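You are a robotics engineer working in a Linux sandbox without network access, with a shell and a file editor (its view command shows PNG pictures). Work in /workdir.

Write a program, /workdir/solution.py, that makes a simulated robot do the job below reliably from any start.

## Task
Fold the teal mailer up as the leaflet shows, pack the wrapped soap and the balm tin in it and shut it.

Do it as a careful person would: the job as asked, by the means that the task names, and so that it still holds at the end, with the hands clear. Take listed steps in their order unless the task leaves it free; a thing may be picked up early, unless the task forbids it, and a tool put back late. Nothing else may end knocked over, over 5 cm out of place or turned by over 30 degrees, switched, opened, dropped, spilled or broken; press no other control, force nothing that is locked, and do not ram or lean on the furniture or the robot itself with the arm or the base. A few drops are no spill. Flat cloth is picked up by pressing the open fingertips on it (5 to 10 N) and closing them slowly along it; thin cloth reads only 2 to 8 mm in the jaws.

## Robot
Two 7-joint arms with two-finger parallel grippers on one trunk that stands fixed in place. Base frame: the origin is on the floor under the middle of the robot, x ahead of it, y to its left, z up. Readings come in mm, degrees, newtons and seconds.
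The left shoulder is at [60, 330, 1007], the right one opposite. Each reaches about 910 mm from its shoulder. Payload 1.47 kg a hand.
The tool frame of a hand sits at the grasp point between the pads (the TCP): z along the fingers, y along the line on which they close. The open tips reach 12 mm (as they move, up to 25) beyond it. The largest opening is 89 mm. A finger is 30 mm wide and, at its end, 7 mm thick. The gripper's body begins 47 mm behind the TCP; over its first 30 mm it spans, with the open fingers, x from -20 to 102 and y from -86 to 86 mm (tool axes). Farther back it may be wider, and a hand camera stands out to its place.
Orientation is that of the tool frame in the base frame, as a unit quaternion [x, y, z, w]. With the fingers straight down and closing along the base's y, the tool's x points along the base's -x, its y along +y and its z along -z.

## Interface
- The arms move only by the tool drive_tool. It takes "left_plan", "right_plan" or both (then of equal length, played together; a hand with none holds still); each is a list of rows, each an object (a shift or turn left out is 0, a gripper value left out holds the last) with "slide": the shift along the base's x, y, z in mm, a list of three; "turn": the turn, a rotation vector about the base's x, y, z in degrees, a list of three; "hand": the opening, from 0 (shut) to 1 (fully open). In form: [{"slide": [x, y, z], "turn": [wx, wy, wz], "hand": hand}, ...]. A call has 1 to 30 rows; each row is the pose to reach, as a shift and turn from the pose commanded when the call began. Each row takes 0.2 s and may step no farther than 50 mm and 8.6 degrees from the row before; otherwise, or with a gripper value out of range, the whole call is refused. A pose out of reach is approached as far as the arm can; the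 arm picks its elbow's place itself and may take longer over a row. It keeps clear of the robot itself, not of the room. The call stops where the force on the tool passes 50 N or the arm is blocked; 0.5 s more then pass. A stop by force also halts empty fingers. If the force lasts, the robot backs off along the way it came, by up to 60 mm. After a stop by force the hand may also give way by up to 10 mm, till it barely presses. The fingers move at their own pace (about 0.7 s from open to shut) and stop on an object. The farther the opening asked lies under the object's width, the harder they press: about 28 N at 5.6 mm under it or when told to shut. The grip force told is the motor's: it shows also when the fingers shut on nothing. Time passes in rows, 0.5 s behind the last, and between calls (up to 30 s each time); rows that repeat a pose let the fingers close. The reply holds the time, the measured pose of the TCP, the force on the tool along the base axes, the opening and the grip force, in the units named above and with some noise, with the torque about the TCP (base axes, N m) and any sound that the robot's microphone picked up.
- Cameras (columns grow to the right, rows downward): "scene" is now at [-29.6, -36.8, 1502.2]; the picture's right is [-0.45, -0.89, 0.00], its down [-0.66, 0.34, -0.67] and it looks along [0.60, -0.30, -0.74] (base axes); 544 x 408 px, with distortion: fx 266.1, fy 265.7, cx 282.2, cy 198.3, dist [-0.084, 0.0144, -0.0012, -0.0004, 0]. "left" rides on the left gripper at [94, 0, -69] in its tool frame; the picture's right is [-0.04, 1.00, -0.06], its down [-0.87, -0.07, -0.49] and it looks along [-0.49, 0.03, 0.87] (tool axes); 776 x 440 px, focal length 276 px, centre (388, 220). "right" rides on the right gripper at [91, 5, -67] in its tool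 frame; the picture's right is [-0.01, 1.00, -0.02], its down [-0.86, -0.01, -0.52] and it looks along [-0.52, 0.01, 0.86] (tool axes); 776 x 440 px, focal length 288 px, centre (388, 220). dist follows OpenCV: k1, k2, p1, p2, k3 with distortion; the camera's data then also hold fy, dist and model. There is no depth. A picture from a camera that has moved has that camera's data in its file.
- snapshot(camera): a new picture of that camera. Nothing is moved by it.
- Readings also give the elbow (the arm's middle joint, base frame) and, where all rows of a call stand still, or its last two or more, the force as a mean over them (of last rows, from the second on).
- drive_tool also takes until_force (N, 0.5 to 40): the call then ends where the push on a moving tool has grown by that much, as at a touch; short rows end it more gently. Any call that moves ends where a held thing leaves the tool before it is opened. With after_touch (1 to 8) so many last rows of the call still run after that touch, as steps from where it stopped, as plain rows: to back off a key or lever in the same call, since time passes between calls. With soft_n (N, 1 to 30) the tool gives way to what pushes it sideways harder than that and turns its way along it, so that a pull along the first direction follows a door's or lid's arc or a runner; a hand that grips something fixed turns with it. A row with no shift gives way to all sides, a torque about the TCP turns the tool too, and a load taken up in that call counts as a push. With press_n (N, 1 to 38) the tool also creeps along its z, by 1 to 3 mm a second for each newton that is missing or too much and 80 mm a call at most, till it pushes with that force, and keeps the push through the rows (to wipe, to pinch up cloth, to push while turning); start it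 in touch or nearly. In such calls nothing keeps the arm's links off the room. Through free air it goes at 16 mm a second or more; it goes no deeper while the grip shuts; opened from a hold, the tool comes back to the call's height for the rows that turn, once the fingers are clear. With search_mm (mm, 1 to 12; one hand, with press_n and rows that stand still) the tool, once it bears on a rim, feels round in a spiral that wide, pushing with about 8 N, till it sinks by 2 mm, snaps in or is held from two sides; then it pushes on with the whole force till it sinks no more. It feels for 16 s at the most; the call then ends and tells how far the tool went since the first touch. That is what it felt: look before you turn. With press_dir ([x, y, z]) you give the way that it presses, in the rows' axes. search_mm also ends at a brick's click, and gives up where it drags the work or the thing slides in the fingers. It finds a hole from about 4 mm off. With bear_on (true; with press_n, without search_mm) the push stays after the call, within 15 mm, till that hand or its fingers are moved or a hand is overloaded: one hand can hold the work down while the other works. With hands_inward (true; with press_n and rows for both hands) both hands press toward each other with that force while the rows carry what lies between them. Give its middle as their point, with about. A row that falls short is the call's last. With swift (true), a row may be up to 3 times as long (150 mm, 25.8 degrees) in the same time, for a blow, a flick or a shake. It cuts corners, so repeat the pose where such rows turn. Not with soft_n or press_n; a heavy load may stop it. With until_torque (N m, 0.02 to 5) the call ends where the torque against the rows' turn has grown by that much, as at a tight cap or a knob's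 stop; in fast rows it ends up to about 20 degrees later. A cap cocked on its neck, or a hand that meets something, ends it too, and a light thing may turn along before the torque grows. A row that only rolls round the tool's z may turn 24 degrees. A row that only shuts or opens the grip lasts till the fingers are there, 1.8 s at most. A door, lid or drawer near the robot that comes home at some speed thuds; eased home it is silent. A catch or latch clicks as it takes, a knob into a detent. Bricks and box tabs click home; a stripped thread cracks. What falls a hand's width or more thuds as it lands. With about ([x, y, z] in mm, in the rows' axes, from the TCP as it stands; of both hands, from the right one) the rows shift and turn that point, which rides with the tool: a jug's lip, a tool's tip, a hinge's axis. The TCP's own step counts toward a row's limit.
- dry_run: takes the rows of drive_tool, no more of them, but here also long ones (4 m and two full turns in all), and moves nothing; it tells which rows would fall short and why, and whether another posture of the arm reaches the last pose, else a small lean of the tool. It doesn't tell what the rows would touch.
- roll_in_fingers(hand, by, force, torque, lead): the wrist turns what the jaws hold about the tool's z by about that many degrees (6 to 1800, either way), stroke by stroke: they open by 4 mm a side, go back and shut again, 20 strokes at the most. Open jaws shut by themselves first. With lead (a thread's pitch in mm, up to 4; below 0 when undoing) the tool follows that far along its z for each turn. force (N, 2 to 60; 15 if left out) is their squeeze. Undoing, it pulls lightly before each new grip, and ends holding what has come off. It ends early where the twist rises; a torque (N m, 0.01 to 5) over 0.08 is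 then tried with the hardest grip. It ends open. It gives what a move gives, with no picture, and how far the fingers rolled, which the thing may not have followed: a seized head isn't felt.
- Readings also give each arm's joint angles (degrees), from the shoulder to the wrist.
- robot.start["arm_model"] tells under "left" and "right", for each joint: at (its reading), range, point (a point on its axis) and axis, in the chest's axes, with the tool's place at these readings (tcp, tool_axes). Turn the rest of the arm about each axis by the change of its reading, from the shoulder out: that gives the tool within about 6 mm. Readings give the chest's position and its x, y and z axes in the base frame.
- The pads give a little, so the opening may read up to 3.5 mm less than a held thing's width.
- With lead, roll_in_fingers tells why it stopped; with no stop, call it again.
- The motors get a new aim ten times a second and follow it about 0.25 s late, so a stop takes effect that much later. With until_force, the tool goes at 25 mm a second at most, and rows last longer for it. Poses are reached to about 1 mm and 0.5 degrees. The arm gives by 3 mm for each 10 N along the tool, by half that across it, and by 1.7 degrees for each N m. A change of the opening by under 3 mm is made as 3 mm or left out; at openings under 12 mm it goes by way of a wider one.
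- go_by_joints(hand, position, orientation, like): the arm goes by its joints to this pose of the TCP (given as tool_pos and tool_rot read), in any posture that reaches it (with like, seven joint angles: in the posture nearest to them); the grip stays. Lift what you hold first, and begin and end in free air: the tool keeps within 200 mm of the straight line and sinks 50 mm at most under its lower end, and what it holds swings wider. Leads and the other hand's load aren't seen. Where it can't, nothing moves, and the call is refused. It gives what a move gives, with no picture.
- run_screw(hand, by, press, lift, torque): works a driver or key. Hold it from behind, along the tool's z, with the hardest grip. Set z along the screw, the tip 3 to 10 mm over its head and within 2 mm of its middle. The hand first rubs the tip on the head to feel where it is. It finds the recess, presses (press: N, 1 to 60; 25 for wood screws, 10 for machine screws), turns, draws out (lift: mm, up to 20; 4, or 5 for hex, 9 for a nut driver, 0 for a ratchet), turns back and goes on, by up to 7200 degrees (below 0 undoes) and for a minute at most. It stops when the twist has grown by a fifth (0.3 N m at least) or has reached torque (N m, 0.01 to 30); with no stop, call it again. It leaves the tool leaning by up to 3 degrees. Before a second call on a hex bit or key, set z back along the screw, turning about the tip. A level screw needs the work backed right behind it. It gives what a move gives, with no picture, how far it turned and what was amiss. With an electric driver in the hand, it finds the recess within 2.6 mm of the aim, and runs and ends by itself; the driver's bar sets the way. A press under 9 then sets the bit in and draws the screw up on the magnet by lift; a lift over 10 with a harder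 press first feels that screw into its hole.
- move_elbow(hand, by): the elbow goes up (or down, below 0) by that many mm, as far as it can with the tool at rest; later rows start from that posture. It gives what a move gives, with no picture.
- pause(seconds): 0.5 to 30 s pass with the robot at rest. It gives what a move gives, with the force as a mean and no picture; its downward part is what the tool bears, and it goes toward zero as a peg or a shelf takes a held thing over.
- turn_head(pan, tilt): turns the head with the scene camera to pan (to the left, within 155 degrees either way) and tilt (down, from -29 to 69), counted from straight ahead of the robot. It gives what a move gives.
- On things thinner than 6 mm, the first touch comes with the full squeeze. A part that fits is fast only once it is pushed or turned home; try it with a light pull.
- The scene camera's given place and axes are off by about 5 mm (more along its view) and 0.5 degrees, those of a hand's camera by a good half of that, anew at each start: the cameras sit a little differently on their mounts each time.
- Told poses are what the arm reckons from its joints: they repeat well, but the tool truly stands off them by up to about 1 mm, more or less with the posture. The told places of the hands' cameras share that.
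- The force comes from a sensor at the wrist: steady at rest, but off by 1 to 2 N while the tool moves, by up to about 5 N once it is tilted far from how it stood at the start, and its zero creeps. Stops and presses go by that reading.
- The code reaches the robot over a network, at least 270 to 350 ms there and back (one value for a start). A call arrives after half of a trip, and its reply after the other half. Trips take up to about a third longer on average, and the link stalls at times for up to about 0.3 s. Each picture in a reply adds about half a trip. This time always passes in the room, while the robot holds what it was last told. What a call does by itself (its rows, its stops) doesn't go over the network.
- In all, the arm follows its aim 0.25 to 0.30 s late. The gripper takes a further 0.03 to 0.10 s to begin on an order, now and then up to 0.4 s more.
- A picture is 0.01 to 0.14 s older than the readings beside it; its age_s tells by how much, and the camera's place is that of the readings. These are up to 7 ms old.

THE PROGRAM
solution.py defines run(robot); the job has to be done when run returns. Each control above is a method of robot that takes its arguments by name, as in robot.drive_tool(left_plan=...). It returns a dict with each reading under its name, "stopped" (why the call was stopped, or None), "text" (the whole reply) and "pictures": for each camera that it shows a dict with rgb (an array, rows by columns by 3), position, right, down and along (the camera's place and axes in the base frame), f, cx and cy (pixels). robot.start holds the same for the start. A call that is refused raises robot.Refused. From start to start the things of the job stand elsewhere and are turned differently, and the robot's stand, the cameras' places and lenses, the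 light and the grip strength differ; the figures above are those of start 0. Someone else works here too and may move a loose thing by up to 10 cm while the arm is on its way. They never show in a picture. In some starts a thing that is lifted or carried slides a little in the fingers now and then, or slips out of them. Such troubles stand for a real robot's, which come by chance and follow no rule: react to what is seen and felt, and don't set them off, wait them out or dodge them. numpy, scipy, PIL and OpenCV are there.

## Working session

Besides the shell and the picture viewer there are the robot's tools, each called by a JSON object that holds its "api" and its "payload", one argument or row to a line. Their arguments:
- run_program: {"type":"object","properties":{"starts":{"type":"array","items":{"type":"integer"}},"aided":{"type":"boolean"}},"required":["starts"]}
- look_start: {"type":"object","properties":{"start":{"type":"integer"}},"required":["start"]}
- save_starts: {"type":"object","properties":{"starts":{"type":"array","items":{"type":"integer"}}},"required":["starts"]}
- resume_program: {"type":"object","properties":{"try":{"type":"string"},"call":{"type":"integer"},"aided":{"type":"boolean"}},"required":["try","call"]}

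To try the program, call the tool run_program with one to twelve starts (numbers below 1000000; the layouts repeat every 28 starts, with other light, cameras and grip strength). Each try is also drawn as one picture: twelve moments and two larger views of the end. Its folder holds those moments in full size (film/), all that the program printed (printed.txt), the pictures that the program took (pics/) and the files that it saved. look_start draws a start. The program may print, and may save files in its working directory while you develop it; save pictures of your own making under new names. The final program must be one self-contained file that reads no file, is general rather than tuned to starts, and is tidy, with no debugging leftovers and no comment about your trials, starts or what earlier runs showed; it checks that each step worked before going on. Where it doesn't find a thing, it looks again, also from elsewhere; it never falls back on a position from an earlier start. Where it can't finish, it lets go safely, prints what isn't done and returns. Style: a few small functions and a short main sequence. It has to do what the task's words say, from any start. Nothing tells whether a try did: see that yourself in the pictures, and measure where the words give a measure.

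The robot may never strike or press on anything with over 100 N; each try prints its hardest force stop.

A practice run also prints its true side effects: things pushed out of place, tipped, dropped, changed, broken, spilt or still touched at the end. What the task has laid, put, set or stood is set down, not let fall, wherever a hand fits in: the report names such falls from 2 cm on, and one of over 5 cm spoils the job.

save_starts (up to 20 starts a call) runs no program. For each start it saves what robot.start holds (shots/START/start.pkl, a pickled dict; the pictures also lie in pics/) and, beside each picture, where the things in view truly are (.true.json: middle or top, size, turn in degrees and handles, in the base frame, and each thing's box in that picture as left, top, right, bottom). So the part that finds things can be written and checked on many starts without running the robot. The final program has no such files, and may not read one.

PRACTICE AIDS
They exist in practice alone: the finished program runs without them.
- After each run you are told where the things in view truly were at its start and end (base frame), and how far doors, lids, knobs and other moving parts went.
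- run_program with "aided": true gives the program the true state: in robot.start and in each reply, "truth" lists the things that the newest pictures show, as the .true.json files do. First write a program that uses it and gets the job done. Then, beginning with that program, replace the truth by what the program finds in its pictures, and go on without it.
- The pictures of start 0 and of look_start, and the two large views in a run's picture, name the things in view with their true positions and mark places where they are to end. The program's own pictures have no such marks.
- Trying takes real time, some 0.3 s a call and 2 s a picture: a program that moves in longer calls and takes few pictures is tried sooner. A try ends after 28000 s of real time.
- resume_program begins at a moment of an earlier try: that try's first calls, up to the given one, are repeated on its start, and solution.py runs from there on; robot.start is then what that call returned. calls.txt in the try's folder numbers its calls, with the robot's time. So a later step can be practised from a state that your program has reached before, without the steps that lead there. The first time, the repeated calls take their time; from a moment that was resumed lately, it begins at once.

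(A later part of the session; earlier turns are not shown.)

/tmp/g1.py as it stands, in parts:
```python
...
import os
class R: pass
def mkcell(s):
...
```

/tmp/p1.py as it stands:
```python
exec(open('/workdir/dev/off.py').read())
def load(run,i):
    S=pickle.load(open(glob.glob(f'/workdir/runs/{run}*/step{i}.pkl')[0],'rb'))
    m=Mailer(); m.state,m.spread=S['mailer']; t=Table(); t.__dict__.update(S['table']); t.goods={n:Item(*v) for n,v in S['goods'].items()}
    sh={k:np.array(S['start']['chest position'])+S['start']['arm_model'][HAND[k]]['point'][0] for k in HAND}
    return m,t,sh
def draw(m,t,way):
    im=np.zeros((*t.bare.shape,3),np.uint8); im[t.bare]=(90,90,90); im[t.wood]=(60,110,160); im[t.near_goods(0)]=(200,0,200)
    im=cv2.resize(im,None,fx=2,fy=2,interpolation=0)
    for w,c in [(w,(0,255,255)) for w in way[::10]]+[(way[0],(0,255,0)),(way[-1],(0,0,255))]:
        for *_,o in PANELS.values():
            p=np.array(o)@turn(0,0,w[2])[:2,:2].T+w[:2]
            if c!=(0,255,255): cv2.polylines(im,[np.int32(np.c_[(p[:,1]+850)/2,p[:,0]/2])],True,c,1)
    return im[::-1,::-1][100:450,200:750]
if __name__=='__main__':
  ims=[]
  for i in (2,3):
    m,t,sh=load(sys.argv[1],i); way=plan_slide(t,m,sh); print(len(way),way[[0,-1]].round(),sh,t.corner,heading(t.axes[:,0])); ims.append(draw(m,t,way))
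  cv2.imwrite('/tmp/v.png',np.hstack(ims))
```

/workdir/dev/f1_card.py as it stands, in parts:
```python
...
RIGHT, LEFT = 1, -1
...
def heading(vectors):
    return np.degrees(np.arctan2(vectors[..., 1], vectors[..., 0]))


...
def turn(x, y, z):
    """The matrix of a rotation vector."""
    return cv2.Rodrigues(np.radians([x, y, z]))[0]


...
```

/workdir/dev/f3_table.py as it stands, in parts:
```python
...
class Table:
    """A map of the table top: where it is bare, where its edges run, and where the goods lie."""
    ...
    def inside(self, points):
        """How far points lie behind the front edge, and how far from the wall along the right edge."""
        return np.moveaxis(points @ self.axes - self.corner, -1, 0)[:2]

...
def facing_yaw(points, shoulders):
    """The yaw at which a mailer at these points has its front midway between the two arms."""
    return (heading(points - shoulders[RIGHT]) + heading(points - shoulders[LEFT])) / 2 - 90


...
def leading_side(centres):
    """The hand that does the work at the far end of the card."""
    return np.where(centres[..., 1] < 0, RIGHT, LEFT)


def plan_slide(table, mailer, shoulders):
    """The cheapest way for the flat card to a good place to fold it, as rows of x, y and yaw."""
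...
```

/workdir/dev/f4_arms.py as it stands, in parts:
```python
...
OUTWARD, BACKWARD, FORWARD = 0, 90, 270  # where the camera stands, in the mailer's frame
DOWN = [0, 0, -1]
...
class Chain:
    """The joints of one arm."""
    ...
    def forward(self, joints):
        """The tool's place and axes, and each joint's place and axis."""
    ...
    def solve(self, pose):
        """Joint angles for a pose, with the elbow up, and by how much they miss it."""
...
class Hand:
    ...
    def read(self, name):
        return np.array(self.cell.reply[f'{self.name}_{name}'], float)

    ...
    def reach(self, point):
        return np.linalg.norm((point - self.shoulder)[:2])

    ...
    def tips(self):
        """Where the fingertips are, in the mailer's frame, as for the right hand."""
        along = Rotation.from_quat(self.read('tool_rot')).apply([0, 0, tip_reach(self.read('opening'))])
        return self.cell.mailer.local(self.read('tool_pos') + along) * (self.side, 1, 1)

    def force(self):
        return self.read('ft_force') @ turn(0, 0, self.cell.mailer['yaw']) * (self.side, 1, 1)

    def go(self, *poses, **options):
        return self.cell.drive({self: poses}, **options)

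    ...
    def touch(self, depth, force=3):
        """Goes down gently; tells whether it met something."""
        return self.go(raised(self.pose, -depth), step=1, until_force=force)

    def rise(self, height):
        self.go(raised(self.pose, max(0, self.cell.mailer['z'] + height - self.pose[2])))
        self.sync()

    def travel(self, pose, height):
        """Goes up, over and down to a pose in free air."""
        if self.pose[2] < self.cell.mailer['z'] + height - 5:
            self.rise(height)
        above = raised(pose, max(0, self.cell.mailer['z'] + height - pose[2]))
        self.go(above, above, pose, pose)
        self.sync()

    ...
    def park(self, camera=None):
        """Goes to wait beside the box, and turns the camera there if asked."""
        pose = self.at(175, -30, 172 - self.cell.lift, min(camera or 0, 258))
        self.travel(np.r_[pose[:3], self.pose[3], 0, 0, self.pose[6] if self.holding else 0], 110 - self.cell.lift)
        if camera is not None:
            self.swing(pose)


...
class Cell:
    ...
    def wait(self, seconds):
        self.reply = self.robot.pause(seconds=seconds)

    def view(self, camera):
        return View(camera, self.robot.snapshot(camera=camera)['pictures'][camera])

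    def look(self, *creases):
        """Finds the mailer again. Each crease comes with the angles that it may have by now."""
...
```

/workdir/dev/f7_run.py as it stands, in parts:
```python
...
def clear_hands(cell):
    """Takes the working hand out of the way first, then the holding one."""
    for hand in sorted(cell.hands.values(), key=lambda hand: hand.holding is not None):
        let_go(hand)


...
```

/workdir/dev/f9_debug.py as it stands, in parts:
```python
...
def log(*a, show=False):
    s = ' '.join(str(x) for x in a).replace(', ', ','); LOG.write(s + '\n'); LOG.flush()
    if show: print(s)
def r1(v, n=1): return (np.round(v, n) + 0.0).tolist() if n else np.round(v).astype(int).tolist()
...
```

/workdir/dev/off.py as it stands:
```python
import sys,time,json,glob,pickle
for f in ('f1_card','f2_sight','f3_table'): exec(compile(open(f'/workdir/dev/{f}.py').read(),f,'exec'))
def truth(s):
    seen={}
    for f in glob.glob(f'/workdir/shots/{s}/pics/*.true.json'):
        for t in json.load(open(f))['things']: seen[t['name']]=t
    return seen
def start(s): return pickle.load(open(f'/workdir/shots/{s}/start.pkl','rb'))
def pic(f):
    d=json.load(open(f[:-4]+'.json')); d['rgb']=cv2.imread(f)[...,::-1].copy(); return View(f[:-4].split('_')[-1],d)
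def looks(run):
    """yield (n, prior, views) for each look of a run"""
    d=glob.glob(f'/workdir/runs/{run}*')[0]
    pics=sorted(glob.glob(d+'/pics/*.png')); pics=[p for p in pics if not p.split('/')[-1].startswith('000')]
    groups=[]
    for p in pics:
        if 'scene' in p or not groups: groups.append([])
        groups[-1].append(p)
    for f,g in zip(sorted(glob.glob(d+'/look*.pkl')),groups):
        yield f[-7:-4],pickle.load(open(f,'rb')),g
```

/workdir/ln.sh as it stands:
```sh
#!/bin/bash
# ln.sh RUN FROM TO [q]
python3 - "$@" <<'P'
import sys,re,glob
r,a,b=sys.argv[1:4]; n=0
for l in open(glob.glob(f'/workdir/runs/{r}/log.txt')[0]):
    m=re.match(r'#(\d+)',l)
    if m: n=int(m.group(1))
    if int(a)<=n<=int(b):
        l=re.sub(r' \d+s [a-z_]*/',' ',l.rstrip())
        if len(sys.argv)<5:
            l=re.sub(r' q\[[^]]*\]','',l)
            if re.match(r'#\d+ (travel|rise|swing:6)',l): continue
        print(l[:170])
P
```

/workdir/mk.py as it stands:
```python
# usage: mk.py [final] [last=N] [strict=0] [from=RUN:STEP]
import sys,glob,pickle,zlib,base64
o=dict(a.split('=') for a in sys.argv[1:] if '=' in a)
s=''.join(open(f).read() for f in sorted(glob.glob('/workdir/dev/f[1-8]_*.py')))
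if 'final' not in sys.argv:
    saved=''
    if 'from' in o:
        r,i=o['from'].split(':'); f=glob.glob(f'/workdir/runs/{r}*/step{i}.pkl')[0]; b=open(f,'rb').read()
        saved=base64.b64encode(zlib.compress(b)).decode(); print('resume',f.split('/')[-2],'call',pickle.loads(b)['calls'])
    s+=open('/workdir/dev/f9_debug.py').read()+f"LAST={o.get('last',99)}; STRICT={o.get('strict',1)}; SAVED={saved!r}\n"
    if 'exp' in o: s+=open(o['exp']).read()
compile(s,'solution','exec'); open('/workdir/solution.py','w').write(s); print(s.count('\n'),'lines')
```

```bash
cd /workdir && ./ln.sh 081_start0 228 284; ./ln.sh 081_start21 232 252; ./ln.sh 081_start26 276 292
```

```text
  look229 [526.6,-181.5,741.9,-105.0] lwt:10/1 liw:-7/1 c0.05 |  D[-2,1,0] -0
#234 touch:650 l[99.2,-0.6,57.9] F[-0.5,-0.6,0.9] o50  D[-2,1,0] -0
#235 hold_upright:902 l[89.3,0.6,46.3] F[0.7,-1.6,9.6] o14 bw=89 fw=92 lbe=89 lfe=90 l=-1 D[-2,1,0] -0
#236 hold_upright:904 l[89.7,-1.3,47.2] F[-1.2,-0.1,4.5] o20 fw=90 D[-2,1,1] -0
#237 hold_upright:905 l[89.6,0.9,46.7] F[0.3,-0.7,8.9] o21  D[-2,1,0] -0
  look237 [526.4,-181.7,741.9,-104.9] fw:76/91 lfe:75/89 lwt:10/1 liw:-7/1 c0.04 | bw=88 fw=91 lbe=88 lfe=89 low=52 rbe=74 rfe=76 row=46 rwt=6 D[-2,1,0] -0
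#240 stand_outer_wall:1137 r[207.1,-11.8,54.2] F[-0.3,-0.3,-0.5] o0 H[-1,0,8]  D[-2,1,0] -0
#241 stand_outer_wall:1139 r[124.8,-15.9,106.3] F[0.3,-0.2,-0.4] o45 H[0,-1,8] fw=92 rfe=90 row=88 D[-2,1,0] -0
#242 roll_inner_wall:1151 r[78.1,-13.0,68.1] F[0.9,-0.5,2.5] o45 H[-1,-1,9] rbe=90 riw=17 row=90 rwt=68 D[-2,1,0] -0
#243 roll_inner_wall:1153 r[74.5,-11.0,46.7] F[0.0,-0.2,2.1] o44 H[-1,-1,9] riw=45 rwt=73 D[-2,1,0] -0
#244 rock_walls:914 l[89.2,-0.1,45.5] F[-0.2,-1.7,8.3] o21  D[-2,1,0] -0
#245 roll_inner_wall:1155 r[81.2,-10.6,29.9] F[-1.8,-0.4,0.9] o31 H[0,-2,8] riw=53 rwt=94 D[-2,1,0] -0
#246 roll_inner_wall:1157 r[88.8,-8.9,11.9] F[-0.6,-1.2,4.8] o9 H[-1,-1,9] riw=110 rwt=70 D[-2,2,0] -0
#247 roll_inner_wall:1161 r[88.6,-9.1,10.9] F[-1.1,-0.1,-0.8] o12 H[-1,-1,9] riw=108 D[-2,2,1] -0
#248 roll_inner_wall:1162 r[89.6,-14.3,75.7] F[0.0,0.1,0.0] o26 H[-1,-1,9] riw=106 D[-2,2,0] -0
#249 roll_inner_wall:1163 r[87.1,-13.5,70.5] F[-0.2,-0.3,-0.4] o0 H[-1,-2,9]  D[-2,2,0] -0
#250 touch:650 r[87.3,-13.5,65.0] F[0.3,0.0,0.2] o0 H[-1,-1,9]  D[-2,2,0] -0
#251 lock_side:1182 r[86.4,-13.1,64.0] F[1.7,-2.9,7.7] o0 H[-1,-1,8]  D[-2,2,0] -0
#252 rock_walls:914 l[89.2,0.2,44.2] F[-0.4,-2.1,9.3] o26  D[-2,2,0] -0
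#253 rock_walls:914 l[89.3,0.2,43.2] F[-0.9,0.0,8.8] o30  D[-2,2,0] -0
#254 lock_side:1186 r[86.3,-13.0,63.8] F[3.3,-6.1,15.8] o0 H[-1,0,9]  D[-2,2,0] -0
CHECK FAILED 10 lock the right inner wall #256 bw=90 fw=91 lbe=88 lfe=88 low=52 l=-6 rbe=90 rfe=90 riw=105 row=90 rwt=70 D[-2,2,0] -0
  look265 [528.4,-181.3,741.9,-105.2] rwt:25/51 riw:8/61 lwt:12/1 c0.16 |  D[-1,0,0] 0
#270 touch:650 l[99.1,-0.8,57.0] F[-0.4,-0.1,0.7] o50  D[-1,0,0] 0
#271 hold_upright:902 l[88.2,-0.1,45.4] F[-0.1,-0.9,8.6] o12 bw=89 fw=89 lbe=86 lfe=84 low=40 D[-1,0,0] 0
#272 hold_upright:904 l[89.6,-1.1,46.7] F[-0.8,0.1,3.1] o20 fw=87 D[-1,0,0] 0
#273 hold_upright:905 l[88.8,-0.2,45.7] F[-0.4,-0.6,9.1] o20  D[-1,0,0] 0
  look273 [529.2,-182.0,741.9,-104.9] rwt:33/51 riw:17/61 lfe:76/83 lwt:9/1 liw:-7/1 c0.15 | bw=88 fw=88 lbe=85 lfe=83 low=41 rbe=78 rfe=80 riw=61 row=52 rwt=51 D[-2,-1,0
#276 stand_outer_wall:1137 r[206.8,-11.9,55.3] F[-0.3,0.1,-0.4] o0 H[-1,-1,9] l=-3 row=47 D[-2,-1,1] -0
#277 stand_outer_wall:1139 r[125.5,-15.4,105.4] F[-0.4,-0.1,-0.3] o45 H[0,-1,9] rfe=85 D[-2,-1,0] -0
#278 roll_inner_wall:1151 r[78.1,-13.2,65.9] F[0.0,-0.4,-0.5] o45 H[-1,-1,8] rbe=85 D[-2,-1,0] -0
#279 roll_inner_wall:1153 r[79.8,-9.2,55.6] F[11.6,-5.5,22.4] o49 H[1,0,8] riw=51 row=45 rwt=70 D[-3,1,0] -0
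#280 rock_walls:914 l[90.5,-0.2,44.4] F[2.0,-1.1,8.7] o20 rbe=112 rfe=111 row=48 D[-4,1,0] -0
#281 roll_inner_wall:1155 r[79.5,-7.8,32.1] F[-1.9,0.3,4.9] o34 H[1,-1,9] lbe=92 lfe=93 rbe=86 rfe=86 riw=68 row=40 rwt=56 D[-12,2,0] -0
#282 roll_inner_wall:1157 r[81.1,-6.6,20.2] F[0.8,-1.6,4.2] o37 H[0,-1,8]  D[-12,2,0] -0
  !#282 lock_side/roll_inner_wall:1157 stopped in row 7 (right hand): the held thing left the tool; the commanded pose is now the measured one
#283 roll_inner_wall:1157 r[84.7,-5.4,17.9] F[-2.2,-4.6,18.1] o34 H[0,-2,9] row=37 D[-12,2,0] -0
#284 grip:645 r[89.8,-7.3,11.0] F[2.3,-0.1,3.9] o64 H[0,-1,8] fw=91 row=27 rwt=60 D[-12,2,0] -0
#234 touch:650 r[99.0,0.0,58.7] F[0.5,-0.2,1.0] o50  D[0,0,-1] 0
#235 hold_upright:902 r[89.3,0.3,44.1] F[0.7,-0.2,7.5] o13 bw=90 fw=92 l=-2 rbe=87 rfe=89 D[0,0,-1] 0
#236 hold_upright:904 r[89.6,-1.1,46.9] F[0.3,0.0,3.2] o22 bw=87 fw=88 D[0,0,-1] 0
#237 hold_upright:905 r[89.7,0.7,44.3] F[0.8,-0.3,7.9] o22 fw=91 D[0,0,-1] 0
  look237 [599.2,130.1,734.2,-77.1] fw:79/92 rfe:79/88 rwt:12/1 c0.06 | bw=89 fw=92 lbe=71 lfe=77 llw=4 low=45 lwt=5 l=-3 rbe=87 rfe=88 row=51 D[-1,-1,-1] 0
#240 stand_outer_wall:1137 l[210.3,-11.0,51.0] F[-0.3,0.5,0.5] o0 H[1,-1,9] bw=90 l=-5 D[-1,-1,-1] 0
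#241 stand_outer_wall:1139 l[124.3,-16.4,106.3] F[-0.4,0.7,0.5] o45 H[1,-1,9] lfe=90 low=89 D[-1,-1,-1] 0
#242 roll_inner_wall:1151 l[76.6,-13.3,68.1] F[-0.1,-0.1,3.5] o46 H[1,-1,9] lbe=90 liw=16 lwt=68 D[-1,-1,-1] 0
#243 roll_inner_wall:1153 l[73.3,-11.3,47.9] F[-0.1,0.5,3.2] o44 H[1,-1,9] liw=46 D[-1,0,-1] 0
  !#243 lock_side/roll_inner_wall:1153 stopped in row 6 (left hand): the held thing left the tool; the commanded pose is now the measured one
#244 roll_inner_wall:1153 l[73.6,-11.1,45.3] F[-0.5,0.1,3.8] o44 H[1,-1,9] liw=49 lwt=71 D[-1,0,-1] 0
#245 rock_walls:914 r[88.3,-1.3,42.0] F[1.0,-0.9,9.5] o21 lwt=74 row=51 D[-1,0,-1] 0
#246 roll_inner_wall:1155 l[80.8,-9.8,28.6] F[-2.5,1.0,1.9] o30 H[1,-1,10] lwt=98 D[-1,0,-1] 0
#247 roll_inner_wall:1157 l[88.9,-8.4,10.7] F[-1.0,-0.6,7.6] o9 H[0,-1,9] liw=110 lwt=70 D[0,1,-1] 0
#248 roll_inner_wall:1161 l[89.1,-8.7,9.4] F[-2.3,0.6,1.5] o12 H[0,-1,9]  D[-1,1,-1] 0
#249 roll_inner_wall:1162 l[89.6,-13.8,73.7] F[-0.6,0.4,0.6] o26 H[0,0,8] lbe=88 liw=62 low=55 lwt=53 D[-2,1,3] 0 t2
#250 roll_inner_wall:1163 l[87.0,-13.3,68.7] F[-0.6,0.6,0.7] o0 H[0,0,9] low=53 D[-2,1,2] 0 t2
#251 touch:650 l[87.2,-12.9,63.2] F[-0.6,1.0,1.4] o0 H[-2,1,8] liw=64 lwt=55 D[-2,1,-1] 0
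#252 lock_side:1182 l[87.1,-12.9,62.7] F[0.5,-1.3,6.4] o0 H[-1,1,8]  D[-2,1,-1] 0
#277 touch:650 l[99.2,-0.8,58.0] F[-0.3,-0.4,0.8] o50  D[0,0,0] -0
#278 hold_upright:902 l[87.9,0.6,45.3] F[0.7,-1.6,10.0] o12 bw=90 fw=92 lbe=91 lfe=88 l=-2 D[0,0,0] -0
#279 hold_upright:904 l[88.4,-1.0,46.8] F[-0.3,-0.2,3.3] o20 fw=90 D[0,0,0] -0
#280 hold_upright:905 l[88.2,1.1,46.0] F[1.2,-0.6,8.4] o20  D[0,0,0] -0
  look280 [469.4,-103.0,749.4,-99.1] fw:77/92 lfe:71/88 lbe:80/91 liw:-6/1 c0.09 | bw=88 fw=92 lbe=91 lfe=88 low=51 lwt=6 l=-3 rbe=73 rfe=77 row=46 rwt=7 D[0,1,0] 0
#283 stand_outer_wall:1137 r[206.7,-11.9,55.2] F[0.0,0.1,0.6] o0 H[-1,-1,8] fw=92 row=43 D[0,1,0] 0
#284 stand_outer_wall:1139 r[125.7,-15.8,106.2] F[0.2,0.2,0.3] o45 H[0,-1,8] rfe=89 row=87 D[0,1,0] 0
#285 roll_inner_wall:1151 r[77.9,-13.3,66.8] F[0.2,-1.4,3.7] o45 H[0,-2,9] rbe=90 riw=18 row=90 rwt=69 D[-1,0,0] 0
#286 roll_inner_wall:1153 r[73.8,-10.6,47.9] F[0.1,-0.1,3.2] o45 H[0,-1,9] riw=42 rwt=73 D[-1,0,0] 0
  !#286 lock_side/roll_inner_wall:1153 stopped in row 6 (right hand): the held thing left the tool; the commanded pose is now the measured one
#287 roll_inner_wall:1153 r[74.1,-10.6,45.8] F[-0.6,0.3,4.3] o45 H[1,-1,9] riw=45 D[-1,0,0] 0
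#288 rock_walls:914 l[87.9,0.3,44.0] F[0.5,-1.6,8.8] o20  D[-1,0,0] 0
#289 roll_inner_wall:1155 r[81.1,-10.1,28.0] F[-2.7,0.8,0.9] o32 H[0,-1,9] riw=50 rwt=98 D[0,1,0] 0
#290 roll_inner_wall:1157 r[89.2,-8.1,10.3] F[-0.9,-0.8,4.0] o9 H[0,-1,9] low=50 riw=110 rwt=70 D[0,2,0] 0
#291 roll_inner_wall:1161 r[89.8,-8.8,8.9] F[-0.9,0.6,0.6] o12 H[-1,-1,8]  D[0,2,0] 0
#292 roll_inner_wall:1162 r[90.3,-13.8,74.1] F[0.0,0.2,0.4] o26 H[-1,0,7] rbe=88 riw=61 row=55 rwt=54 D[2,3,3] 0 t2
```

```bash
cd /workdir
cat > /tmp/e1.py <<'E'
def experiment(cell):
    holder, worker = cell.hands[-cell.lead], cell.hands[cell.lead]
    clear_hands(cell); holder.park(OUTWARD); worker.park(FORWARD); cell.look()
    hand = holder
    def say(t):
        cell.view('scene'); cell.view(worker.name)
        T = lambda n: TRUTH['teal mailer ' + n]['now']
        log(t, f"fw{T('front wall'):.1f} bw{T('back wall'):.1f} e{T(holder.name + ' front ear'):.0f},{T(holder.name + ' back ear'):.0f}", r1(hand.tips()), r1(hand.force()), f"o{hand.read('opening'):.1f}", show=True)
    def at(x, z, opening, y=-1): return hand.at(x, y, z, OUTWARD, opening=opening)
    def rock(p):
        sway = hand.at(0, 2.5, 0, 0) - hand.at(0, 0, 0, 0)
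        hand.go(hand.pose + sway, hand.pose - sway, hand.pose, step=0.6, **(dict(press_n=p, press_dir=DOWN, bear_on=True) if p else {}))
    hand.travel(at(99, 66, 50), 120); hand.touch(16); say('touch')
    hand.go(at(98, 56, 50), at(92, 54, 46), step=1.2); say('46')
    hand.go(at(90, 50, 37), step=1.2); say('37')
    hand.go(at(90, 47, 30), step=1.2); say('30')
    hand.go(at(90, 44, 24), step=1.2); say('24')
    hand.go(*[at(90, 39, 13)] * 2, step=1.2); say('13')
    hand.go(at(90, 45, 21), step=1.2); say('45/21')
    cell.wait(15); say('wait')
    rock(0); say('rock0')
    hand.go(at(90, 46.5, 25), step=1.2); say('46.5/25')
    rock(0); say('rock0')
    hand.go(at(90, 48, 29), step=1.2); say('48/29')
    for p in (3, 3, 5, 5, 7, 9, 5, 3, 2): rock(p); say(f'rock{p}')
    hand.rise(100); say('free')
E
python3 mk.py from=081_start0:10 exp=/tmp/e1.py
```

```text
resume 081_start0 call 220
1625 lines
```

{"api": "resume_program", "payload": {
  "try": "081_start0",
  "call": 220,
  "aided": true
}}

```text
start 0: the program ran to its end; ended at 714 s after 80 calls; force stops 0; side effects: none; picture: runs/082_start0/film.png
truly, at the start (base frame, mm): teal mailer middle [549.0, -199.0, 743.0], turned -97.0 degrees; wrapped soap middle [693.0, -447.0, 751.0], turned 5.0 degrees; teal mailer inside top [553.0, -199.0, 745.0], turned -97.0 degrees; balm tin middle [452.0, -505.0, 751.0], turned 14.0 degrees; teal mailer right front ear middle [451.0, -303.0, 743.0], turned to -0.0 degrees (shut 90.0, open 0.0); teal mailer left front ear middle [478.0, -75.0, 743.0], turned to -0.0 degrees (shut 90.0, open 0.0); teal mailer left wall top middle [567.0, -44.0, 743.0], turned to 0.0 degrees (shut 90.0, open 0.0); teal mailer left inner wall middle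 [571.0, -12.0, 743.0], turned to 0.0 degrees (shut 90.0, open 0.0); teal mailer left outer wall middle [563.0, -77.0, 743.0], turned to -0.0 degrees (shut 90.0, open 0.0); teal mailer right inner wall middle [527.0, -386.0, 743.0], turned to 0.0 degrees (shut 90.0, open 0.0); teal mailer right wall top middle [531.0, -354.0, 743.0], turned to 0.0 degrees (shut 90.0, open 0.0); teal mailer front wall middle [464.0, -189.0, 743.0], turned to 0.0 degrees (shut 90.0, open 0.0); teal mailer right outer wall middle [535.0, -321.0, 743.0], turned to -0.0 degrees (shut 90.0, open 0.0); scrap tin middle [573.0, 130.0, 755.0], turned -70.0 degrees; teal mailer left back ear middle [646.0, -95.0, 743.0], turned to 0.0 degrees (shut 90.0, open 0.0); knurled top nut middle [622.0, 296.0, 879.0], turned -95.0 degrees
truly, at the end (base frame, mm): teal mailer middle [527.0, -180.0, 743.0], turned -105.0 degrees; wrapped soap middle [693.0, -447.0, 751.0], turned 5.0 degrees; teal mailer inside top [531.0, -181.0, 745.0], turned -105.0 degrees; balm tin middle [452.0, -505.0, 751.0], turned 14.0 degrees; teal mailer left lid wing middle [633.0, -101.0, 855.0], turned to 0.0 degrees (shut 90.0, open 0.0); teal mailer left inner wall middle [569.0, -22.0, 807.0], turned to 1.3 degrees (shut 90.0, open 0.0); teal mailer left wall top middle [563.0, -44.0, 785.0], turned to 1.3 degrees (shut 90.0, open 0.0); teal mailer left front ear middle [515.0, -79.0, 776.0], turned to 78.2 degrees (shut 90.0, open 0.0); teal mailer left back ear middle [590.0, -98.0, 777.0], turned to 76.8 degrees (shut 90.0, open 0.0); teal mailer left outer wall middle [557.0, -68.0, 763.0], turned to 41.2 degrees (shut 90.0, open 0.0); teal mailer lid middle [607.0, -201.0, 855.0], turned to 1.7 degrees (shut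 90.0, open 0.0); teal mailer right inner wall middle [487.0, -334.0, 811.0], turned to 1.2 degrees (shut 90.0, open 0.0); teal mailer front wall middle [467.0, -164.0, 772.0], turned to 79.1 degrees (shut 90.0, open 0.0); teal mailer back wall middle [589.0, -196.0, 772.0], turned to 76.2 degrees (shut 90.0, open 0.0); teal mailer tuck flap middle [623.0, -205.0, 934.0], turned to 0.0 degrees (shut 90.0, open 0.0); teal mailer right lid wing middle [580.0, -301.0, 855.0], turned to 1.3 degrees (shut 90.0, open 0.0)
truly, parts that move: teal mailer right front ear turns from 90 (shut) to 0 (open) degrees: -0 at the start, -4.8 to 131.5 on the way, 76.1 at the end; teal mailer left front ear turns from 90 (shut) to 0 (open) degrees: -0 at the start, -4.8 to 135.3 on the way, 78.2 at the end; teal mailer left wall top turns from 90 (shut) to 0 (open) degrees: 0 at the start, -0.3 to 14.7 on the way, 1.3 at the end; teal mailer left inner wall turns from 90 (shut) to 0 (open) degrees: 0 at the start, 0 to 12.1 on the way, 1.3 at the end; teal mailer left outer wall turns from 90 (shut) to 0 (open) degrees: -0 at the start, -0.3 to 94.8 on the way, 41.2 at the end; teal mailer right inner wall turns from 90 (shut) to 0 (open) degrees: 0 at the start, 0 to 12.5 on the way, 1.2 at the end; teal mailer right wall top turns from 90 (shut) to 0 (open) degrees: 0 at the start, -0.3 to 16.6 on the way, 5.5 at the end; teal mailer front wall turns from 90 (shut) to 0 (open) degrees: 0 at the start, 0 to 137.1 on the way, 79.1 at the end
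touch fw74.9 bw71.5 e78,76 [99.1,-1.0,58.1] [-0.4,-0.3,0.7] o49.9
46 fw77.1 bw73.3 e87,84 [92.8,-0.2,57.0] [0.4,0.1,4.2] o46.8
37 fw82.7 bw78.5 e90,87 [89.9,0.6,53.9] [0.1,0.1,5.4] o37.9
30 fw87.6 bw83.6 e90,87 [89.9,0.0,51.0] [0.0,-0.1,5.7] o28.8
24 fw90.5 bw85.8 e90,88 [89.9,0.6,49.1] [0.5,-1.0,7.5] o22.8
13 fw91.2 bw89.5 e88,88 [88.8,0.9,45.1] [-0.4,-1.2,8.7] o13.2
45/21 fw87.6 bw87.4 e87,87 [89.3,-1.1,46.8] [-1.3,-0.1,3.7] o20.9
wait fw87.5 bw87.3 e87,87 [89.5,-1.0,47.0] [-0.9,0.2,3.8] o20.4
rock0 fw86.9 bw86.6 e87,87 [89.7,-0.8,47.9] [-1.1,-0.1,4.5] o20.4
46.5/25 fw85.0 bw84.1 e87,87 [89.6,0.2,49.3] [-0.2,0.3,5.0] o24.7
rock0 fw85.9 bw85.6 e86,87 [89.7,-0.8,48.4] [-0.7,0.3,4.6] o25.2
48/29 fw83.7 bw83.4 e86,87 [89.9,-0.6,49.9] [-0.2,0.6,4.7] o28.8
rock3 fw81.5 bw81.0 e86,84 [89.8,-1.4,52.0] [0.0,0.3,3.3] o28.3
rock3 fw81.1 bw78.7 e86,79 [90.3,-1.2,52.5] [0.1,-0.1,4.2] o28.3
rock5 fw83.5 bw80.5 e86,79 [89.7,-0.6,50.5] [0.0,0.2,5.0] o28.8
rock5 fw84.8 bw82.0 e86,79 [89.8,-1.4,49.5] [-0.2,-0.5,4.9] o29.3
rock7 fw89.0 bw85.5 e86,80 [89.7,-0.5,45.5] [-0.3,-0.4,6.9] o30.0
rock9 fw91.5 bw86.2 e87,81 [88.8,0.6,43.0] [-0.1,-1.0,9.1] o30.7
rock5 fw89.0 bw85.5 e87,81 [89.4,-1.3,44.8] [-0.8,-0.4,5.0] o30.0
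rock3 fw86.0 bw82.4 e86,80 [90.0,-1.0,47.7] [-0.8,-0.1,3.1] o29.3
rock2 fw79.5 bw76.5 e86,80 [89.9,-1.4,53.0] [-0.1,-0.2,3.2] o28.3
free fw79.1 bw76.2 e78,77 [90.6,-1.5,99.3] [-0.6,0.0,-0.4] o28.8
```

```bash
cd /workdir
cat > /tmp/w1.py <<'E'
exec(open('/tmp/g1.py').read().split("if __name__")[0])
exec(open('/tmp/p1.py').read().split("if __name__")[0].split('\n',1)[1])
def wall(t,ch,q):
    P=ch.forward(np.array(q,float))[2]; return t.inside(P)[1][2:].round()
for run,st,s,q in [('081_start4',7,4,[39,-18,-14,160,82,10,50]),('081_start4',7,4,[39,6,-15,141,100,16,34]),('080_start13',6,13,[82,-43,-91,162,50,-24,56]),('080_start15',14,15,[82,-34,-85,131,-32,50,-138]),('081_start25',6,25,[15,-35,-18,171,0,34,-131]),('080_start17',12,17,[14,0,-22,140,0,50,-152])]:
    m,t,sh=load(run,st); ch=Chain(start(s),RIGHT); print(run,wall(t,ch,q),'shoulder',t.inside(sh[1]).round(),heading(t.axes[:,0]))
print(ch.points.round(),ch.rest, ch.forward(np.array([15,-35,-18,171,0,34,-131.]))[2].round())
for s in range(28):
    c,T,views=mkcell(s); t=c.table
    way=plan_slide(t,c.mailer,c.shoulders); c.mailer.state.update(zip(('x','y','yaw'),way[-1]))
    lead=int(leading_side(c.mailer.origin)); r=c.hands[lead].reach(c.mailer.origin)
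    place = c.mailer.origin + turn(0, 0, c.mailer['yaw']) @ (0, np.clip(480-r,0,70), 0); c.mailer.state.update(x=place[0],y=place[1],yaw=facing_yaw(place,c.shoulders)); c.mailer.state['z']+=47
    h=c.hands[1]
    print(s,'sh',t.inside(c.shoulders[1]).round(),f'a{heading(t.axes[:,0]):.0f} box',t.inside(place).round(),[wall(t,h.chain,h.chain.solve(h.at(*p))[0]).min() for p in [(175,10,75,-15,(28,-26)),(140,88,58,-15,(28,-26)),(133,52,30,-15,(28,-26)),(150,-88,58,0,(15,0)),(245,-10,10,255)]])
E
python3 /tmp/w1.py | sed 's/np.float64//g'
```

```text
081_start4 [111. 126. 231. 231. 206.] shoulder [-210.  159.] 6.5
081_start4 [176. 192. 261. 261. 232.] shoulder [-210.  159.] 6.5
080_start13 [125. 116. 289. 289. 238.] shoulder [-179.  323.] 1.0
080_start15 [115. 119. 237. 237. 285.] shoulder [-147.  278.] -8.5
081_start25 [128. 128. 199. 199. 225.] shoulder [-153.  191.] -7.0
080_start17 [316. 316. 313. 313. 313.] shoulder [-189.  316.] -7.499999999999999
[[  60. -330. 1007.]
 [  60. -330. 1007.]
 [ -85. -148. 1185.]
 [ -48. -154. 1221.]
 [ 251. -336. 1254.]
 [ 251. -336. 1254.]
 [ 312. -381. 1158.]] [-51.58 -52.66  28.21 146.03  22.17  83.58 143.7 ] [[  60. -330. 1007.]
 [  60. -330. 1007.]
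 [-102. -374. 1247.]
 [ -59. -379. 1276.]
 [ 230. -343. 1079.]
 [ 230. -343. 1079.]
 [ 320. -328.  996.]]
0 sh [-313.  222.] a-5 box [153. 425.] [(184.0), (207.0), (219.0), (217.0), (184.0)]
1 sh [-289.  270.] a6 box [205. 468.] [(235.0), (252.0), (266.0), (265.0), (232.0)]
2 sh [-300.  339.] a15 box [195. 376.] [(183.0), (176.0), (200.0), (246.0), (165.0)]
3 sh [-508.  243.] a30 box [149. 348.] [(139.0), (141.0), (161.0), (203.0), (126.0)]
4 sh [-214.  162.] a7 box [198. 437.] [(134.0), (166.0), (168.0), (128.0), (161.0)]
5 sh [-276.  229.] a8 box [185. 389.] [(164.0), (175.0), (192.0), (225.0), (157.0)]
6 sh [-232.  307.] a5 box [235. 355.] [(152.0), (151.0), (173.0), (216.0), (138.0)]
7 sh [-196.  202.] a6 box [221. 427.] [(182.0), (203.0), (203.0), (178.0), (188.0)]
8 sh [-235.  368.] a7 box [238. 414.] [(214.0), (211.0), (233.0), (277.0), (198.0)]
9 sh [-204.  232.] a0 box [215. 457.] [(216.0), (233.0), (233.0), (212.0), (216.0)]
10 sh [-326.  252.] a12 box [132. 399.] [(182.0), (188.0), (207.0), (244.0), (172.0)]
11 sh [-266.  230.] a11 box [144. 477.] [(165.0), (227.0), (226.0), (193.0), (228.0)]
12 sh [-286.  356.] a14 box [193. 386.] [(196.0), (188.0), (212.0), (259.0), (178.0)]
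13 sh [-178.  319.] a1 box [274. 425.] [(206.0), (213.0), (231.0), (269.0), (197.0)]
14 sh [-261.  197.] a-2 box [192. 345.] [(115.0), (129.0), (145.0), (178.0), (110.0)]
15 sh [-147.  278.] a-8 box [276. 480.] [(237.0), (261.0), (273.0), (270.0), (239.0)]
16 sh [-242.  224.] a-6 box [196. 412.] [(173.0), (194.0), (207.0), (220.0), (173.0)]
17 sh [-189.  315.] a-7 box [245. 511.] [(270.0), (293.0), (305.0), (309.0), (271.0)]
18 sh [-248.  292.] a0 box [210. 434.] [(207.0), (219.0), (236.0), (270.0), (201.0)]
19 sh [-272.  371.] a8 box [202. 421.] [(220.0), (217.0), (239.0), (284.0), (205.0)]
20 sh [-200.  197.] a-2 box [232. 389.] [(152.0), (172.0), (185.0), (189.0), (151.0)]
21 sh [-519.  244.] a33 box [178. 336.] [(127.0), (129.0), (150.0), (191.0), (115.0)]
22 sh [-163.  240.] a4 box [240. 483.] [(196.0), (236.0), (235.0), (207.0), (238.0)]
23 sh [-211.  198.] a-6 box [194. 459.] [(180.0), (201.0), (202.0), (172.0), (198.0)]
24 sh [-324.  349.] a13 box [157. 436.] [(231.0), (230.0), (252.0), (295.0), (217.0)]
25 sh [-152.  191.] a-7 box [237. 437.] [(169.0), (191.0), (191.0), (163.0), (190.0)]
26 sh [-183.  231.] a2 box [237. 441.] [(205.0), (224.0), (229.0), (213.0), (203.0)]
27 sh [-512.  235.] a30 box [154. 394.] [(174.0), (182.0), (198.0), (232.0), (165.0)]
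```

```bash
cd /workdir && cat > /tmp/w2.py <<'E'
exec(open('/tmp/g1.py').read().split("if __name__")[0])
exec(open('/tmp/p1.py').read().split("if __name__")[0].split('\n',1)[1])
def elbow(t,ch,q):
    _,_,P,A=ch.forward(np.array(q,float)); n=t.axes[:,1]; c=abs(A[3]@n)
    return round(t.inside(P[3])[1]-108*c-35*np.sqrt(1-c*c))
if __name__=='__main__':
  for run,st,s,q in [('081_start4',7,4,[39,-18,-14,160,82,10,50]),('080_start13',6,13,[82,-43,-91,162,50,-24,56]),('080_start15',14,15,[82,-34,-85,131,-32,50,-138]),('081_start25',6,25,[15,-35,-18,171,0,34,-131])]:
    m,t,sh=load(run,st); ch=Chain(start(s),RIGHT); print(run,elbow(t,ch,q))
  for d in sorted(glob.glob('/workdir/runs/08[01]*')):
    m,t,sh=load(d.split('/')[-1]+'/../'+d.split('/')[-1][:-1]+'['+d[-1]+']/../'+d.split('/')[-1]+'/.',3) if 0 else (None,None,None)
    S=pickle.load(open(d+'/step3.pkl','rb')); t=Table(); t.__dict__.update(S['table']); v=[]
    for l in open(d+'/log.txt'):
        for q in re.findall(r' r\[[^]]*\] F\S* o\d+ q\[([^]]*)\]',l): v.append((elbow(t,ch,q.split(',')),l.split()[0],l.split()[2]))
    print(d[-11:],sorted(v)[:3])
  R=int(sys.argv[1])
  for s in range(28):
    c,T,views=mkcell(s); t=c.table; h=c.hands[1]
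    f=f'/tmp/way{s}.npy'
    way=np.load(f) if os.path.exists(f) else plan_slide(t,c.mailer,c.shoulders); np.save(f,way); c.mailer.state.update(zip(('x','y','yaw'),way[-1]))
    E=lambda ps:[elbow(t,h.chain,h.chain.solve(h.at(*p))[0]) for p in ps]
    a=E([(175,-30,172,90),(104,-28,72,72,(15,0))])
    lead=int(leading_side(c.mailer.origin)); r=c.hands[lead].reach(c.mailer.origin)
    place = c.mailer.origin + turn(0, 0, c.mailer['yaw']) @ (0, np.clip(R-r,0,100), 0); c.mailer.state.update(x=place[0],y=place[1],yaw=facing_yaw(place,c.shoulders))
    b=E([(175,-30,172,250),(121,37,77,-15,(28,-26)),(140,-88,105,0,(15,0)),(245,-10,122,250),(170,0,120,250,(15,-8)),(150,-50,190,270)])
    if min(a+b)<50: print(s,a,b,round(c.hands[-lead].reach(place)))
E
sed -i 's/class R: pass/class Rb: pass/; s/r=R()/r=Rb()/' /tmp/g1.py; python3 /tmp/w2.py 510
```

```text
081_start4 13
080_start13 14
080_start15 10
081_start25 15
080_start13 [(12, '#210', 'fold_ears/fold_ear:1052'), (15, '#180', 'fold_ears/fold_ear:1052'), (15, '#195', 'fold_ears/fold_ear:1052')]
080_start15 [(-1, '#483', 'checked/fold_wing:1347'), (-1, '#503', 'checked/fold_wing:1347'), (10, '#463', 'checked/fold_wing:1347')]
080_start17 [(172, '#335', 'pack/pick_up:1281'), (173, '#336', 'pick_up/grip:639'), (176, '#334', 'pick_up/come_down:1251')]
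/080_start2 [(129, '#85', 'checked/raise_back:1017'), (129, '#89', 'raise_back/pry:984'), (129, '#93', 'raise_back/pry:986')]
080_start24 [(163, '#117', 'raise_back/pry:984'), (164, '#113', 'checked/raise_back:1017'), (165, '#121', 'raise_back/pry:986')]
/080_start3 [(57, '#63', 'park/travel:655'), (58, '#55', 'park/travel:655'), (70, '#94', 'hold_down/touch:644')]
/081_start0 [(95, '#85', 'checked/raise_back:1037'), (96, '#90', 'raise_back/pry:1004'), (97, '#89', 'raise_back/pry:1004')]
081_start13 [(159, '#145', 'raise_back/pry:1004'), (160, '#149', 'raise_back/pry:1006'), (161, '#146', 'raise_back/pry:1004')]
081_start15 [(23, '#261', 'travel/rise:653'), (29, '#239', 'hold_down/touch:650'), (29, '#240', 'fold_ears/hold_down:878')]
081_start21 [(29, '#137', 'fold_ears/fold_ear:1077'), (40, '#69', 'park/travel:661'), (41, '#77', 'park/travel:661')]
081_start25 [(15, '#173', 'travel/rise:653'), (16, '#152', 'park/swing:668'), (18, '#160', 'park/swing:668')]
081_start26 [(83, '#191', 'travel/rise:653'), (86, '#211', 'fold_ears/fold_ear:1077'), (90, '#192', 'park/travel:661')]
/081_start4 [(5, '#220', 'fold_ears/fold_ear:1077'), (13, '#195', 'fold_ears/fold_ear:1077'), (14, '#245', 'fold_ears/fold_ear:1077')]
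/081_start6 [(155, '#85', 'checked/raise_back:1037'), (155, '#89', 'raise_back/pry:1004'), (157, '#130', 'travel/rise:653')]
4 [41, 65] [43, 74, 35, 52, 47, 36] 516
25 [32, 55] [72, 92, 67, 81, 77, 63] 650
```

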